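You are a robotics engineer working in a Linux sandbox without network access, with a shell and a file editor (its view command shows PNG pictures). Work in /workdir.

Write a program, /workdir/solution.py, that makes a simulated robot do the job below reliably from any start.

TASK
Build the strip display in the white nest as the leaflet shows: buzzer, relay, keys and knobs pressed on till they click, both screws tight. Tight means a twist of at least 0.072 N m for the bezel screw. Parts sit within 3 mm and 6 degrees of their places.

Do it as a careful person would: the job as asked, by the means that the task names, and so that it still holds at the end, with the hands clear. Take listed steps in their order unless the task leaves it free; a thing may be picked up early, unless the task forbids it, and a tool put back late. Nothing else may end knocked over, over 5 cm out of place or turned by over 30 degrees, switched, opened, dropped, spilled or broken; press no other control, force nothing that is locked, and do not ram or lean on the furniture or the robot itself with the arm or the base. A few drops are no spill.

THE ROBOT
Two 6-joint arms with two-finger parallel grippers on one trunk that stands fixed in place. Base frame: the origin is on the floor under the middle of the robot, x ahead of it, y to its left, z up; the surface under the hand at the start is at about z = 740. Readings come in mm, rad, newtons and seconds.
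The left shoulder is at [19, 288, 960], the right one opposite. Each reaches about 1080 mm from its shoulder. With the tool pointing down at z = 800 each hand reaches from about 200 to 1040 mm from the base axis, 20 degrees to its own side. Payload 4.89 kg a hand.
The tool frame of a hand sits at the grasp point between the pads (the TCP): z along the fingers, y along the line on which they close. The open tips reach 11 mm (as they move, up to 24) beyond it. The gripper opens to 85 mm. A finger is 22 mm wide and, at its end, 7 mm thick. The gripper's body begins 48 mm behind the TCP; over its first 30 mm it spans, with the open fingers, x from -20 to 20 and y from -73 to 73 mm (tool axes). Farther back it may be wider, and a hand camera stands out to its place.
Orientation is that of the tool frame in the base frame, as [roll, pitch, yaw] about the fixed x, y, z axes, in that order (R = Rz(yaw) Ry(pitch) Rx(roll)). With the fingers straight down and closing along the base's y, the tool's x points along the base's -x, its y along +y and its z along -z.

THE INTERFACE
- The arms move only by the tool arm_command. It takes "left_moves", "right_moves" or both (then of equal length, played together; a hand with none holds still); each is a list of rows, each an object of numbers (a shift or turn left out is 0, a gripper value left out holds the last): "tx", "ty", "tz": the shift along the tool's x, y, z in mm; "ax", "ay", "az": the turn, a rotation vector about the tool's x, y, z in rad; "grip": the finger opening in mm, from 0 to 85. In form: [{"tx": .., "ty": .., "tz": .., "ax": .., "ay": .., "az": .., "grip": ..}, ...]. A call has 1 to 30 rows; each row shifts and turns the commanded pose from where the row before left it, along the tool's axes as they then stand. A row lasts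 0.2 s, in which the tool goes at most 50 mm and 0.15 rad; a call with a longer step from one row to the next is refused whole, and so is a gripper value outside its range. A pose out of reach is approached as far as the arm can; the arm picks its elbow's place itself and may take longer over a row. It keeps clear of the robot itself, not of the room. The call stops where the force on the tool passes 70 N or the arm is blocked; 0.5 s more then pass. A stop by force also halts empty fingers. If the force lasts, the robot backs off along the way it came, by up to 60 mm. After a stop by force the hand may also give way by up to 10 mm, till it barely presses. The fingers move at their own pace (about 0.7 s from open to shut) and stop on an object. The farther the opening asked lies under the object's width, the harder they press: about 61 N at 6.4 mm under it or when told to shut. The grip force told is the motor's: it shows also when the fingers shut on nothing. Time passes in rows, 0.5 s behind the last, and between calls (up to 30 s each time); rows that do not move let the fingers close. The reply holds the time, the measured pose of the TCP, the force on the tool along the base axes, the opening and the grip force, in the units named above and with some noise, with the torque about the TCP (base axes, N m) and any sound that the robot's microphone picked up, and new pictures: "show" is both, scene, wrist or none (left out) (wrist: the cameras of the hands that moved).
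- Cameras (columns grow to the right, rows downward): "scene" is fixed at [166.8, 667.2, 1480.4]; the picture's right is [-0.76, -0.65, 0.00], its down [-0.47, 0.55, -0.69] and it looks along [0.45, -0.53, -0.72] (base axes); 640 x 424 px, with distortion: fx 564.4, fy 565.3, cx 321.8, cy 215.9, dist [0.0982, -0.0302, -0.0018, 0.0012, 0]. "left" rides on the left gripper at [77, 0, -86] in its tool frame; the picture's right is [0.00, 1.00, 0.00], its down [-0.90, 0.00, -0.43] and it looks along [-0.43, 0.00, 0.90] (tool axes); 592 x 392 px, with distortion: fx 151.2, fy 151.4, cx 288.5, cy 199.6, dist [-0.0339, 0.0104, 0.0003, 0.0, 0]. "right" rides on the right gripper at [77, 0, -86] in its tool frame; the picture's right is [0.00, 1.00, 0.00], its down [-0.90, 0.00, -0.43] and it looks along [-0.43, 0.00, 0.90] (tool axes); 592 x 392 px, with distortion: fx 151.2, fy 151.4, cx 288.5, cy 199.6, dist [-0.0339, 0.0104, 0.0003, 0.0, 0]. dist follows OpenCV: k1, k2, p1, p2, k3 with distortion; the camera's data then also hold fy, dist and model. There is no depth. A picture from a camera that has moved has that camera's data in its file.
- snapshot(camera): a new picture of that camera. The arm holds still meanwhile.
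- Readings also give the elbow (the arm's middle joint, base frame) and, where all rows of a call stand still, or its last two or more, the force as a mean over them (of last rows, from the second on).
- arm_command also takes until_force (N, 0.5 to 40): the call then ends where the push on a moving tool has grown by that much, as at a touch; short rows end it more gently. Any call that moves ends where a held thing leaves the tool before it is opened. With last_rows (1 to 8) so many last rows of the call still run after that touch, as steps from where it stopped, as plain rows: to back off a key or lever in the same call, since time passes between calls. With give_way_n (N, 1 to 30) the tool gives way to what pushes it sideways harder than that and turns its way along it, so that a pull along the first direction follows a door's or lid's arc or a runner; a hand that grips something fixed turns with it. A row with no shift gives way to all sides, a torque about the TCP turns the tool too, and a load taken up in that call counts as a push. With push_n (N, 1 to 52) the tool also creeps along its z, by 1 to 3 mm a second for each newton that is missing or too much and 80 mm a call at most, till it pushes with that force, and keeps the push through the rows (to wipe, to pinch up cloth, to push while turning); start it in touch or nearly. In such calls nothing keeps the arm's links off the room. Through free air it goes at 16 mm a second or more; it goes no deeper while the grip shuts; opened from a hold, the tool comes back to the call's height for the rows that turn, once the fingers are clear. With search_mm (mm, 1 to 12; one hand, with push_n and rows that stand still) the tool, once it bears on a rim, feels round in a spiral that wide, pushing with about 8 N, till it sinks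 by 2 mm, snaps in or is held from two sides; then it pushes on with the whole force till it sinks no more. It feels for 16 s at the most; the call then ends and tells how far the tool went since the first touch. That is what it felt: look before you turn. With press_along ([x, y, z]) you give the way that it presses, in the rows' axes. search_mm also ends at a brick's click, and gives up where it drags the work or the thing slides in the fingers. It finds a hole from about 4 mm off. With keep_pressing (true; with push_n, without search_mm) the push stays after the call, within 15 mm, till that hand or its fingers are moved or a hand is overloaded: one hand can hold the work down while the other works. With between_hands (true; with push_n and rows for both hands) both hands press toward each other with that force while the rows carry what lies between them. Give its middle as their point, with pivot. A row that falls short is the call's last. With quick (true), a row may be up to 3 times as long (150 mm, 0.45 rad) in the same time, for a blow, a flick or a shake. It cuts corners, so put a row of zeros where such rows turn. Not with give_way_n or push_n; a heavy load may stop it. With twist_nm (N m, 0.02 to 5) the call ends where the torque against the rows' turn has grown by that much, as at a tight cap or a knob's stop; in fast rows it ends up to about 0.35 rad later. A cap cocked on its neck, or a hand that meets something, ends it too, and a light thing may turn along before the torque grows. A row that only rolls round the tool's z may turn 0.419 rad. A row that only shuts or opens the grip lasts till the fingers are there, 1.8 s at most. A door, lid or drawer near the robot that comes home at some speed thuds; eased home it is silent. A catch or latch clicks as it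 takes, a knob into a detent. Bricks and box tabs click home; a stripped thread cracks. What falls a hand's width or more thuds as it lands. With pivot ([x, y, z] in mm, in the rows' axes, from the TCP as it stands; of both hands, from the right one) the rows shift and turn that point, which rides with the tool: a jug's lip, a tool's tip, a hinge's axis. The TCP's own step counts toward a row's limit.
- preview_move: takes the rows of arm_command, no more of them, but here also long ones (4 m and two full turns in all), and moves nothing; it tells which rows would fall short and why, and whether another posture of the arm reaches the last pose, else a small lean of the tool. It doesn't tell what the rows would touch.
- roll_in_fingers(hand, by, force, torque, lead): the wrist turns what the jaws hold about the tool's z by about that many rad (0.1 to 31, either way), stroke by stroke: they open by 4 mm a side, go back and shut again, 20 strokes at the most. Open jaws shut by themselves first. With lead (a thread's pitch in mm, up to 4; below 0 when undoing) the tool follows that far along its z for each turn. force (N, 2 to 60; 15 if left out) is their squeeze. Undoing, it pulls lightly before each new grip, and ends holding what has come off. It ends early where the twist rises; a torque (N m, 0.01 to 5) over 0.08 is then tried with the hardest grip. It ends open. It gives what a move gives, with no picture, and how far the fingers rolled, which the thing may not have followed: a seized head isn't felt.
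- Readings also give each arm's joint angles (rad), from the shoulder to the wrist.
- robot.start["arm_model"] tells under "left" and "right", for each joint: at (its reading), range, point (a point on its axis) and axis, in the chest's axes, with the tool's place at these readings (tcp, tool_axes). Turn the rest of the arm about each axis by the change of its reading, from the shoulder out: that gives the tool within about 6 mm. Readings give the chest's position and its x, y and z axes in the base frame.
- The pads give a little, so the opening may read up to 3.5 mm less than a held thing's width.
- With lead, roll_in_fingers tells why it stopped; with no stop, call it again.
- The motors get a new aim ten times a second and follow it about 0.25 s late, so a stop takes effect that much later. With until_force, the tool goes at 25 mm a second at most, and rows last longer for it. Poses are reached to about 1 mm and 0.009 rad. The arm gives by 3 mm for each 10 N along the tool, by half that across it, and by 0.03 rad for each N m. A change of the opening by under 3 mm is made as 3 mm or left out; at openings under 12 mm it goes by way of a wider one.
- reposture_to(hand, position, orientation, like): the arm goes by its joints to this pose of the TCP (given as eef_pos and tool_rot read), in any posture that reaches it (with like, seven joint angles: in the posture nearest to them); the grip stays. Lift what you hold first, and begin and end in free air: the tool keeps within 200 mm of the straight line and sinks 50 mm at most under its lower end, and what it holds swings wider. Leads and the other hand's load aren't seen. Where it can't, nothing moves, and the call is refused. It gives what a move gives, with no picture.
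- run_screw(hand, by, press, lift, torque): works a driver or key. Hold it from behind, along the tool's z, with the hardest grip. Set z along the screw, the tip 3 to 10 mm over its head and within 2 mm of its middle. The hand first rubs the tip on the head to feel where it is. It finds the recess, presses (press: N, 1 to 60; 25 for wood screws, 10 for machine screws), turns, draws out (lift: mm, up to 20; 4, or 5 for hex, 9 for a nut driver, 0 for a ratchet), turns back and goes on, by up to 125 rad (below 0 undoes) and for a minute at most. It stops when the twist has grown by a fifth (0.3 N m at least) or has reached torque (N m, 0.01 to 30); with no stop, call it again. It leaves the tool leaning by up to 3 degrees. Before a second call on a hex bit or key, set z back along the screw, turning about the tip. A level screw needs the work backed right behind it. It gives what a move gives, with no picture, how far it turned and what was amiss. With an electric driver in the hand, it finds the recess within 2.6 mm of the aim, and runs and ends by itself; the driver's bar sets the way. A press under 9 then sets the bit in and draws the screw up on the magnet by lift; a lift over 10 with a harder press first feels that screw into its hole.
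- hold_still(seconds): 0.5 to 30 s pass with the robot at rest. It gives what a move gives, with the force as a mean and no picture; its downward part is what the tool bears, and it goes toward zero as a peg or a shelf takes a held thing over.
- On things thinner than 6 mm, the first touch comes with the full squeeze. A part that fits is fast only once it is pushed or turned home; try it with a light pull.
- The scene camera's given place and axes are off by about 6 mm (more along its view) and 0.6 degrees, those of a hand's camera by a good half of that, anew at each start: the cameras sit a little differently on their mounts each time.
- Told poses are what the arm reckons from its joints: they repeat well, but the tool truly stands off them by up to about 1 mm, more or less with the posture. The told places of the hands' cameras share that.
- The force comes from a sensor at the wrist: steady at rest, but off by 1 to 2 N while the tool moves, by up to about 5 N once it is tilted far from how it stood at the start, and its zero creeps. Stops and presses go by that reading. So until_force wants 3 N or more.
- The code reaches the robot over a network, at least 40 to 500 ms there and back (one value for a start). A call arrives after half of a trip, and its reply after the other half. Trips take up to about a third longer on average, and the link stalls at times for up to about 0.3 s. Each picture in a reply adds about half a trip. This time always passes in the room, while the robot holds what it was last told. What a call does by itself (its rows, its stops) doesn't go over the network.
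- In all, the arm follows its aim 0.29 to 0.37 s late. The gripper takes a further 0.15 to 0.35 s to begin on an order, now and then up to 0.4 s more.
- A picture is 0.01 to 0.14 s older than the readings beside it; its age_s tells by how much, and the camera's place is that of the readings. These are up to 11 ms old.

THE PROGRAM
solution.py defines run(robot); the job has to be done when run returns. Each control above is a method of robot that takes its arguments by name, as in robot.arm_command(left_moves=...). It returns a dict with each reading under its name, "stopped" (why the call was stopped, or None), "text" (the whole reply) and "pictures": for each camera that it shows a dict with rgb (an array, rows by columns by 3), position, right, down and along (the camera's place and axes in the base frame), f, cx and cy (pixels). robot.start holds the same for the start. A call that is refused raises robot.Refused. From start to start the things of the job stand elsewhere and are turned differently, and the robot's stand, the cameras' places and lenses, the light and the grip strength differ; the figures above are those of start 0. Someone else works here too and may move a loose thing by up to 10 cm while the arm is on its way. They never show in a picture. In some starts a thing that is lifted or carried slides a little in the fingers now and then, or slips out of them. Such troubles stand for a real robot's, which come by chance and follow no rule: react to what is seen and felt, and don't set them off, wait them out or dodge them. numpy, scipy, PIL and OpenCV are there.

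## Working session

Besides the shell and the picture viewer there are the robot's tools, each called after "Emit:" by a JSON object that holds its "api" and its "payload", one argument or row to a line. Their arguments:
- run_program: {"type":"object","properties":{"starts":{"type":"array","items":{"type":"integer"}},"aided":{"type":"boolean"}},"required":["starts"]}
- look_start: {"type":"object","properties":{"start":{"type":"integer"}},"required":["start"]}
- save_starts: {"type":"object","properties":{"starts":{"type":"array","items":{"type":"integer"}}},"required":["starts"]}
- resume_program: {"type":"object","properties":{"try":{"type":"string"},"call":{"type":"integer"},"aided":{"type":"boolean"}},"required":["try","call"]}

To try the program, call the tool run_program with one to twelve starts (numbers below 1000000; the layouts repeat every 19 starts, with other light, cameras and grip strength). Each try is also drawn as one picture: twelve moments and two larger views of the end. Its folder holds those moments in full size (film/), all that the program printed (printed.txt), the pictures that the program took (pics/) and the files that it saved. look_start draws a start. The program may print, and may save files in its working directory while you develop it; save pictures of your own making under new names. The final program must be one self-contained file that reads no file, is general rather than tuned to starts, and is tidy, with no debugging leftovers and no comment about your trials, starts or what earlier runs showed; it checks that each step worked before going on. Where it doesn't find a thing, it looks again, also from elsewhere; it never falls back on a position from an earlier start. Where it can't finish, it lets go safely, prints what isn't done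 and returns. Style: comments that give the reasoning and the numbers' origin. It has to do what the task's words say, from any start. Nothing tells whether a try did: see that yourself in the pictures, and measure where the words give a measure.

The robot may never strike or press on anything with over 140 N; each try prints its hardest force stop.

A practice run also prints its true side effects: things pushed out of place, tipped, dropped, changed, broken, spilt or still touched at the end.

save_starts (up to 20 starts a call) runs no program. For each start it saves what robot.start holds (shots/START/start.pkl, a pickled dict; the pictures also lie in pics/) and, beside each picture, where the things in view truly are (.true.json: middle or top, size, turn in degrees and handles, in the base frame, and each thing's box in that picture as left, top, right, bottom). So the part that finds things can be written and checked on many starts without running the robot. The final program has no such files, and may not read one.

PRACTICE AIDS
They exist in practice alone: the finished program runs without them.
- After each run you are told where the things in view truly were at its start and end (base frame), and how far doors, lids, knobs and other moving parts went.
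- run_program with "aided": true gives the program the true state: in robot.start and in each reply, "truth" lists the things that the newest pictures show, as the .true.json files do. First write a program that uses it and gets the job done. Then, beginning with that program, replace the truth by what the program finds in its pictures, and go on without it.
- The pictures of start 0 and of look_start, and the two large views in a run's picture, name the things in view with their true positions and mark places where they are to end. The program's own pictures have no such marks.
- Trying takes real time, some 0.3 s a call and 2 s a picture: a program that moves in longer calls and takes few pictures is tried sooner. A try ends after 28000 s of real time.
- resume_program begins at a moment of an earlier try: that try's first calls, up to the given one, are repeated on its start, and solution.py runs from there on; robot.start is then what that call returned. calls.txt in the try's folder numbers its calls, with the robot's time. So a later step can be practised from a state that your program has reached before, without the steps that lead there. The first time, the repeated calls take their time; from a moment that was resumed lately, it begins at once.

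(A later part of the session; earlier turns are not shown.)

View /workdir/tmp/o.png

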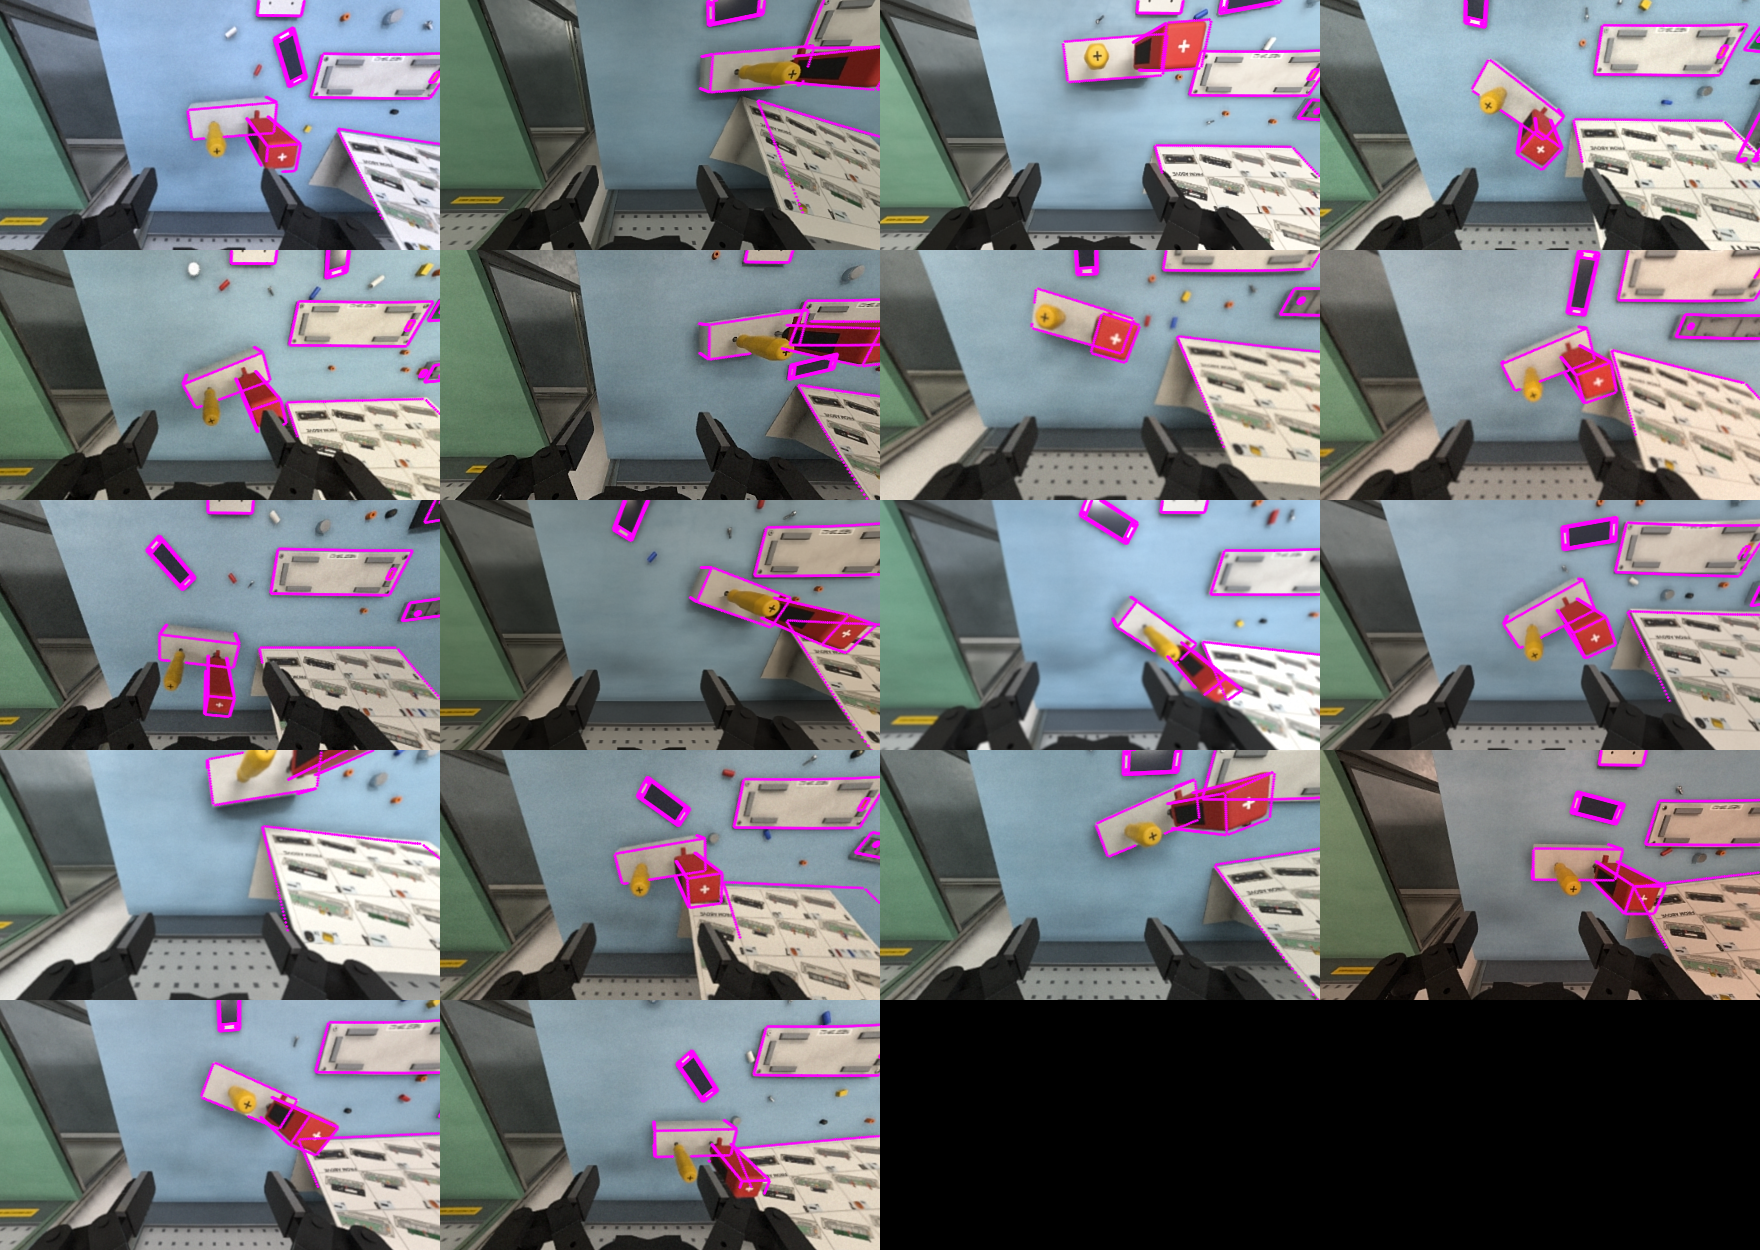

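```bash
cd /workdir && ls -la . dev
```

```text
.:
total 84
drwxr-xr-x  9 agent agent  4096 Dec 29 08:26 .
drwxr-xr-x 22 root  root   4096 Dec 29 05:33 ..
drwxr-xr-x  2 agent agent  4096 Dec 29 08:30 dev
-rwxr-xr-x  1 agent agent   290 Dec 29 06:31 mk.sh
drwxr-xr-x  2 agent agent  4096 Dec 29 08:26 old
drwxr-xr-x  2 agent agent  4096 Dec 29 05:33 pics
drwxr-xr-x 41 agent agent  4096 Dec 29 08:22 runs
drwxr-xr-x 20 agent agent  4096 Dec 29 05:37 shots
-rw-r--r--  1 agent agent 25091 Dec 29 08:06 solution.py
drwxr-xr-x  3 agent agent  4096 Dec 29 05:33 start0
-rw-r--r--  1 agent agent   927 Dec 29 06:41 tc.py
drwxr-xr-x  2 agent agent  4096 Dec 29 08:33 tmp
-rw-r--r--  1 agent agent   807 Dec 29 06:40 tv.py

dev:
total 164
drwxr-xr-x 2 agent agent  4096 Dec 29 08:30 .
drwxr-xr-x 9 agent agent  4096 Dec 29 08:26 ..
-rw-r--r-- 1 agent agent  1987 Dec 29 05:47 base0.py
-rw-r--r-- 1 agent agent  2298 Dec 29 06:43 dbg.py
-rw-r--r-- 1 agent agent  1482 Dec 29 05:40 geo.py
-rw-r--r-- 1 agent agent  4993 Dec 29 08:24 off.py
-rw-r--r-- 1 agent agent  1795 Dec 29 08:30 off2.py
-rw-r--r-- 1 agent agent   150 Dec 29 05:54 p0_head.py
-rw-r--r-- 1 agent agent 12034 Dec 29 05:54 p1_vision.py
-rw-r--r-- 1 agent agent  3332 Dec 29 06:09 p2_parts.py
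-rw-r--r-- 1 agent agent  6866 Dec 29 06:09 p3_arm.py
-rw-r--r-- 1 agent agent  2334 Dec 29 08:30 s0_head.py
-rw-r--r-- 1 agent agent 14684 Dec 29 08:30 s1_vision.py
-rw-r--r-- 1 agent agent  6803 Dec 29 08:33 s2_parts.py
-rw-r--r-- 1 agent agent  6148 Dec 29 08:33 s3_find.py
-rw-r--r-- 1 agent agent  4476 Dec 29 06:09 x1.py
-rw-r--r-- 1 agent agent  4879 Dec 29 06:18 x2.py
-rw-r--r-- 1 agent agent  5016 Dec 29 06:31 x3.py
-rw-r--r-- 1 agent agent  5415 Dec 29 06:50 x4.py
-rw-r--r-- 1 agent agent  6215 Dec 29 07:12 x5.py
-rw-r--r-- 1 agent agent  3055 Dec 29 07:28 x6.py
-rw-r--r-- 1 agent agent  4465 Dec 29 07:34 x7.py
-rw-r--r-- 1 agent agent  4621 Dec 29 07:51 x8.py
-rw-r--r-- 1 agent agent   362 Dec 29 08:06 x9.py
-rw-r--r-- 1 agent agent  3754 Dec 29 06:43 xlib.py
```

```bash
cd /workdir && cat dev/s0_head.py dev/s1_vision.py
```

```text
"""Builds the strip display in the white nest, in the leaflet's order.

The hand cameras find every thing on the blue table, by its colour against the table's and then by laying
its edges on the pictures. Each move is checked against a model of the room. Each part is looked at twice
before it is gripped, and checked by depth, sound and picture once it is put on. Units: mm, rad, N."""

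import math
from dataclasses import dataclass
from functools import cached_property

import cv2
import numpy as np
from scipy import ndimage, optimize
from scipy.spatial.transform import Rotation

PI = math.pi


class Trouble(Exception):
    """A step didn't work as planned; it may be tried again."""


# ----------------------------------------------------------------------------------------------
# Rigid motions (4 x 4)
# ----------------------------------------------------------------------------------------------

def frame(shift=(0, 0, 0), turn=(0, 0, 0)):
    """The motion with that shift and that rotation vector."""
    T = np.eye(4)
    T[:3, :3] = cv2.Rodrigues(np.array(turn, float))[0]
    T[:3, 3] = shift
    return T


def at(x=0.0, y=0.0, z=0.0, yaw=0.0):
    return frame((x, y, z), (0, 0, yaw))


def pitched(angle):
    return frame(turn=(0, angle, 0))


def inv(T):
    out = np.eye(4)
    out[:3, :3] = T[:3, :3].T
    out[:3, 3] = -T[:3, :3].T @ T[:3, 3]
    return out


def apply(T, points):
    return np.asarray(points, float) @ T[:3, :3].T + T[:3, 3]


def shifted(T, shift):
    """T moved along the base axes."""
    out = T.copy()
    out[:3, 3] += shift
    return out


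def raised(T, height):
    return shifted(T, (0, 0, height))


def rotvec(T):
    return Rotation.from_matrix(T[:3, :3]).as_rotvec()


def heading(v):
    return math.atan2(v[1], v[0])


def wrap(angle, period=2 * PI):
    return (angle + period / 2) % period - period / 2


def size(v):
    return np.linalg.norm(v, axis=-1)


def unit(v):
    v = np.asarray(v, float)
    return v / np.maximum(size(v), 1e-9)[..., None]


def grid(middle, half, step, z):
    """Points on a level plane: x grows with the row, y with the column."""
    half = np.broadcast_to(half, 2)
    xs, ys = (middle[i] + np.arange(-half[i], half[i] + step / 2, step) for i in (0, 1))
    return np.stack(np.broadcast_arrays(xs[:, None], ys[None], float(z)), -1)


# ----------------------------------------------------------------------------------------------
# Pictures
# ----------------------------------------------------------------------------------------------

class View:
    """A hand camera's picture, with its lens. Its pose (axes: right, down, along) follows the calibration."""

    def __init__(self, picture, arm, told, gap):
        self.rgb = np.ascontiguousarray(picture["rgb"][..., :3]).astype(np.float32)
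        self.focal = np.array([picture["f"], picture.get("fy", picture["f"])], float)
        self.centre = np.array([picture["cx"], picture["cy"]], float)
        self.dist = np.array(picture.get("dist", np.zeros(5)), float)
        self.arm, self.told, self.hand = arm, told, hand_shape(gap)

    @property
    def tool(self):
        return shifted(self.told, -self.arm.offset)

    @property
    def pose(self):
        return self.tool @ self.arm.mount

    @property
    def eye(self):
        return self.pose[:3, 3]

    def pixels(self, q):
        """Pixels of points given in the camera's axes."""
        z = np.maximum(q[..., 2], 1e-3)
        x, y = np.clip(q[..., 0] / z, -4, 4), np.clip(q[..., 1] / z, -4, 4)
        k1, k2, p1, p2, k3 = self.dist
        r2 = x * x + y * y
        k = 1 + r2 * (k1 + r2 * (k2 + r2 * k3))
        bent = np.stack([x * k + 2 * p1 * x * y + p2 * (r2 + 2 * x * x),
                         y * k + p1 * (r2 + 2 * y * y) + 2 * p2 * x * y], -1)
        return bent * self.focal + self.centre

    def project(self, points):
        return self.pixels(apply(inv(self.pose), points))

    def inside(self, uv, margin):
        h, w = self.rgb.shape[:2]
        return np.all((uv >= margin) & (uv <= (w - 1 - margin, h - 1 - margin)), axis=-1)

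    def shows(self, points, covers=(), grow=2.0):
        """Which of a list of points are in the picture, and hidden neither by the hand nor by these things."""
        seen = self.inside(self.project(points), 2)
        for shape, pose in [(self.hand, self.tool)] + [(thing.shape, thing.pose) for thing in covers]:
            back = inv(pose)
            seen[seen] = ~shape.hides(apply(back, points[seen]), apply(back, self.eye), grow)
        return seen

    @cached_property
    def tint(self):
        """Each pixel's lightness, warmth (red over blue) and greenness, as logarithms against the table's.

        Light and colour cast multiply the colours, so they drop out. The table is known as the coolest
        large surface under the camera; its colour is then followed across the picture."""
        c = np.log(cv2.GaussianBlur(self.rgb, (0, 0), 0.5) + 6)
        tint = np.stack([c.mean(2), c[..., 0] - c[..., 2], c[..., 1] - (c[..., 0] + c[..., 2]) / 2], -1)
        small = cv2.resize(tint, None, fx=0.25, fy=0.25, interpolation=cv2.INTER_AREA)
        below = grid(self.eye + (80, 0, 0), (220, 280), 10, TABLE).reshape(-1, 3)
        found = sample(small, self.project(below[self.shows(below)]) / 4)
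        found = found[found[:, 0] >= np.percentile(found[:, 0], 25)]
        table = np.median(found[found[:, 1] <= np.percentile(found[:, 1], 35)], 0)
        bare = ((size(small[..., 1:] - table[1:]) < 0.08) & (abs(small[..., 0] - table[0]) < 0.5)).astype(np.float32)
        local = ((cv2.GaussianBlur(small * bare[..., None], (0, 0), 4) + 0.02 * table)
                 / (cv2.GaussianBlur(bare, (0, 0), 4)[..., None] + 0.02))
        return (tint - cv2.resize(local, tint.shape[1::-1])).astype(np.float32)

    def tint_at(self, points):
        return sample(self.tint, self.project(points))


def sample(image, uv, smooth=cv2.INTER_LINEAR):
    """The image at an array of pixels."""
    flat = np.asarray(uv, np.float32).reshape(-1, 2)
    rows = np.pad(flat, ((0, 256 - len(flat) % 256), (0, 0))).reshape(-1, 256, 2)
    out = cv2.remap(image, rows, None, smooth, borderMode=cv2.BORDER_REPLICATE)
    return out.reshape(-1, 3)[:len(flat)].reshape(uv.shape[:-1] + (3,))


def plan_view(views, points, covers=()):
    """The tints at a grid of points, mostly from the camera that stood most nearly above; and which were seen."""
    total, weight = np.zeros(points.shape), np.zeros(points.shape[:-1])
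    for view in views:
        slant = size((points - view.eye)[..., :2]) / (view.eye[2] - points[..., 2])
        seen = (slant >= 0) & (slant < 1.5)
        # Where a known thing lies anywhere along the line of sight, the pixel tells nothing new.
        reach = (view.eye[2] - TABLE) / (view.eye[2] - points[seen][:, 2:])
        seen[seen] = view.shows(view.eye + (points[seen] - view.eye) * reach, covers)
        w = np.exp(-6 * slant[seen])
        total[seen] += w[:, None] * view.tint_at(points[seen])
        weight[seen] += w
    return (total / np.maximum(weight, 1e-12)[..., None]).astype(np.float32), weight > 0


# ----------------------------------------------------------------------------------------------
# Shapes, and fitting their edges to pictures
# ----------------------------------------------------------------------------------------------

class Shape:
    """A part as boxes and upright cylinders, with the edges that show on it."""

    def __init__(self, step=3.0):
        self.step = step
        self.points, self.tangents, self.signs = np.zeros((0, 3)), np.zeros((0, 3)), np.zeros(0)
        self.boxes, self.cylinders, self.outlines = [], [], []

    def _add(self, points, tangents, sign):
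        self.points = np.vstack([self.points, points])
        self.tangents = np.vstack([self.tangents, tangents])
        self.signs = np.r_[self.signs, np.full(len(points), sign)]
        return self

    def line(self, a, b, sign=0):
        """sign: 0 for any step in colour, 1 for a thin bright line."""
        a, b = np.array(a, float), np.array(b, float)
        n = max(1, round(size(b - a) / self.step - 0.4))
        return self._add(a + np.outer((np.arange(n) + 1) / (n + 1), b - a), np.tile(unit(b - a), (n, 1)), sign)

    def rect(self, x, y, z, length, width, sign=0):
        corners = [(x + i * length / 2, y + j * width / 2, z) for i, j in ((-1, -1), (1, -1), (1, 1), (-1, 1))]
        for i in range(4):
            self.line(corners[i], corners[(i + 1) % 4], sign)
        return self

    def circle(self, x, y, z, radius):
        n = 4 * max(2, round(PI / 2 * radius / self.step))
        a = np.arange(n) * 2 * PI / n
        return self._add(np.c_[x + radius * np.cos(a), y + radius * np.sin(a), np.full(n, z)],
                         np.c_[-np.sin(a), np.cos(a), np.zeros(n)], 0)

    def box(self, x, y, z0, z1, length, width, edges="top"):
        self.boxes.append([x - length / 2, y - width / 2, z0, x + length / 2, y + width / 2, z1])
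        if "top" in edges:
            self.rect(x, y, z1, length, width)
        if "foot" in edges:
            self.rect(x, y, z0, length, width)
        if "side" in edges:
            for i in (-1, 1):
                for j in (-1, 1):
                    corner = (x + i * length / 2, y + j * width / 2)
                    self.line((*corner, z0), (*corner, z1))
        return self

    def cylinder(self, x, y, z0, z1, radius, edges="top"):
        self.cylinders.append([x, y, z0, z1, radius])
        if "top" in edges:
            self.circle(x, y, z1, radius)
        if "foot" in edges:
            self.circle(x, y, z0, radius)
        if "side" in edges:
            self.outlines.append((x, y, z0, z1, radius))
        return self

    def edges(self, eye):
        """Points, tangents and kinds of the edges, with the cylinders' outlines as seen from eye."""
        extra = Shape(self.step)
        for x, y, z0, z1, radius in self.outlines:
            far = math.hypot(eye[0] - x, eye[1] - y)
            if far > 3 * radius:
                for side in (-1, 1):
                    a = heading((eye[0] - x, eye[1] - y)) + side * math.acos(radius / far)
                    foot = (x + radius * math.cos(a), y + radius * math.sin(a))
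                    extra.line((*foot, z0), (*foot, z1))
        return (np.vstack([self.points, extra.points]), np.vstack([self.tangents, extra.tangents]),
                np.r_[self.signs, extra.signs])

    @cached_property
    def bounds(self):
        """The lowest and the highest corner of the box round it all."""
        corners = [c for b in self.boxes for c in (b[:3], b[3:])]
        corners += [c for x, y, z0, z1, r in self.cylinders for c in ((x - r, y - r, z0), (x + r, y + r, z1))]
        return np.min(corners, 0), np.max(corners, 0)

    def hides(self, points, eye, grow=-0.03):
        """Which points (all in the shape's axes) lie behind its solids, these grown by so many mm."""
        d = eye - points
        d = np.where(np.abs(d) < 1e-6, 1e-6, d)

        def through(low, high):
            t0, t1 = (low - grow - points) / d, (high + grow - points) / d
            return np.maximum(np.minimum(t0, t1).max(1), 0) < np.minimum(np.maximum(t0, t1).min(1), 1)

        near = through(*self.bounds)
        points, d = points[near], d[near]
        hidden = np.zeros(len(points), bool)
        if not len(points):
            return near
        for box in np.array(self.boxes):
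            hidden |= through(box[:3], box[3:])
        flat = (d[:, :2] ** 2).sum(1)
        for x, y, z0, z1, radius in self.cylinders:
            o = points[:, :2] - (x, y)
            mid = -(o * d[:, :2]).sum(1) / flat
            half = np.sqrt(np.maximum(mid ** 2 - ((o ** 2).sum(1) - (radius + grow) ** 2) / flat, 0))
            t0, t1 = (z0 - grow - points[:, 2]) / d[:, 2], (z1 + grow - points[:, 2]) / d[:, 2]
            hidden |= (np.maximum(np.maximum(mid - half, np.minimum(t0, t1)), 0)
                       < np.minimum(np.minimum(mid + half, np.maximum(t0, t1)), 1))
        near[near] = hidden
        return near

    def distance(self, points):
        """How far each point (in the shape's axes) is from its solids; 0 inside."""
        least = np.full(len(points), np.inf)
        for box in np.array(self.boxes):
            least = np.minimum(least, box_distance(points, box[:3], box[3:]))
        for x, y, z0, z1, radius in self.cylinders:
            out = np.maximum(size(points[:, :2] - (x, y)) - radius, 0)
            least = np.minimum(least, np.hypot(out, points[:, 2] - np.clip(points[:, 2], z0, z1)))
        return least


def box_distance(points, low, high):
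    return size(points - np.clip(points, low, high))


def seen_edges(view, shape, to_camera, covers):
    """The shape's edge points that the picture shows. covers: (shape, its pose in the camera's axes)."""
    eye = inv(to_camera)[:3, 3]
    points, tangents, signs = shape.edges(eye)
    q = apply(to_camera, points)
    uv = view.pixels(q)
    along = view.pixels(apply(to_camera, points + 0.1 * tangents)) - uv
    keep = (q[:, 2] > 10) & view.inside(uv, 6) & ~shape.hides(points, eye)
    keep &= size(along) > 0.03 * view.focal[0] / np.maximum(q[:, 2], 10)
    for cover, pose in covers:
        back = inv(pose)
        keep &= ~cover.hides(apply(back, q), back[:3, 3], 1.2)
    along = unit(along)
    return np.flatnonzero(keep), points[keep], uv[keep], np.c_[-along[keep, 1], along[keep, 0]], signs[keep]


def find_edges(view, uv, normals, signs, reach):
    """How far along each normal, within reach pixels, the edge lies, and how strong it is."""
    if not len(uv):
        return np.zeros(0), np.zeros(0)
    s = np.arange(-reach - 3, reach + 3.01, 0.25)
    across = uv[:, None] + s[None, :, None] * normals[:, None]
    along = np.c_[normals[:, 1], -normals[:, 0]][:, None]
    profile = sum(sample(view.rgb, across + k * along, cv2.INTER_CUBIC) for k in (-0.8, 0, 0.8)) / 3
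    slope = 4 * ndimage.gaussian_filter1d(profile, 2.0, axis=1, order=1)
    ridge = -16 * ndimage.gaussian_filter1d(profile.mean(2), 3.2, axis=1, order=2)
    strength = np.where(signs[:, None] == 1, 2 * ridge, np.sqrt((slope ** 2).mean(2)))
    peak = np.zeros_like(strength, bool)
    peak[:, 1:-1] = (strength[:, 1:-1] >= strength[:, :-2]) & (strength[:, 1:-1] > strength[:, 2:])
    # Of several edges in reach, a strong and near one is taken.
    score = np.where(peak & (np.abs(s) <= reach), np.sqrt(np.maximum(strength, 0)) * np.exp(-(s / reach) ** 2), 0)
    best, rows = np.clip(score.argmax(1), 1, len(s) - 2), np.arange(len(uv))
    left, top, right = (strength[rows, best + k] for k in (-1, 0, 1))
    offset = s[best] + 0.125 * (left - right) / np.minimum(left - 2 * top + right, -1e-6)
    found = score[rows, best] > 0
    return np.where(found, offset, 0), np.where(found, top, 0)


@dataclass
class Fit:
    values: np.ndarray
    spread: np.ndarray      # of each value, from the scatter of the edges
    share: float            # of the edge points in view, those found within a pixel
    count: int              # edge points in view


def fit(scene, sigma, reaches=(6, 4, 2.5, 1.5, 1.5)):
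    """Finds the values (start: zeros, expected size: sigma) that lay the shapes' edges on the pictures'.

    scene(values) lists (view, shape, the shape's pose in the camera's axes, covers)."""
    sigma = np.array(sigma, float)
    x = np.zeros(len(sigma))
    info, share, count = np.diag(sigma ** -2.0), 0.0, 0
    for reach in reaches:
        marks, strengths = [], []
        for view, shape, pose, covers in scene(x):
            _, points, uv, normals, signs = seen_edges(view, shape, pose, covers)
            offset, strength = find_edges(view, uv, normals, signs, reach)
            marks.append((points, normals, uv + offset[:, None] * normals))
            strengths.append(strength)
        strength = np.concatenate(strengths)
        count = len(strength)
        if count < 4:
            return Fit(x, sigma, 0.0, count)

        def misses(values):
            return np.concatenate([((view.pixels(apply(pose, points)) - goal) * normals).sum(1)
                                   for (view, _, pose, _), (points, normals, goal) in zip(scene(values), marks)])

        r = misses(x)
        J = np.array([(misses(x + 1e-4 * np.eye(len(x))[i]) - r) / 1e-4 for i in range(len(x))]).T
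        # The grain makes slopes of about 2 grey levels a pixel; an edge is placed to about 0.4 pixel.
        trust = np.clip((strength - 2) / 6, 0, 1) / 0.4 ** 2
        step = np.zeros(len(x))
        for scale in (reach, reach / 2, reach / 3, reach / 4, reach / 4):
            w = trust / (1 + ((r + J @ step) / scale) ** 2)
            info = J.T @ (J * w[:, None]) + np.diag(sigma ** -2.0)
            step = -np.linalg.solve(info, J.T @ (w * r) + x / sigma ** 2)
        x = x + step
        share = float(np.mean((np.abs(r + J @ step) < 1) & (strength > 3)))
    return Fit(x, np.sqrt(np.diag(np.linalg.inv(info))), share, count)
```

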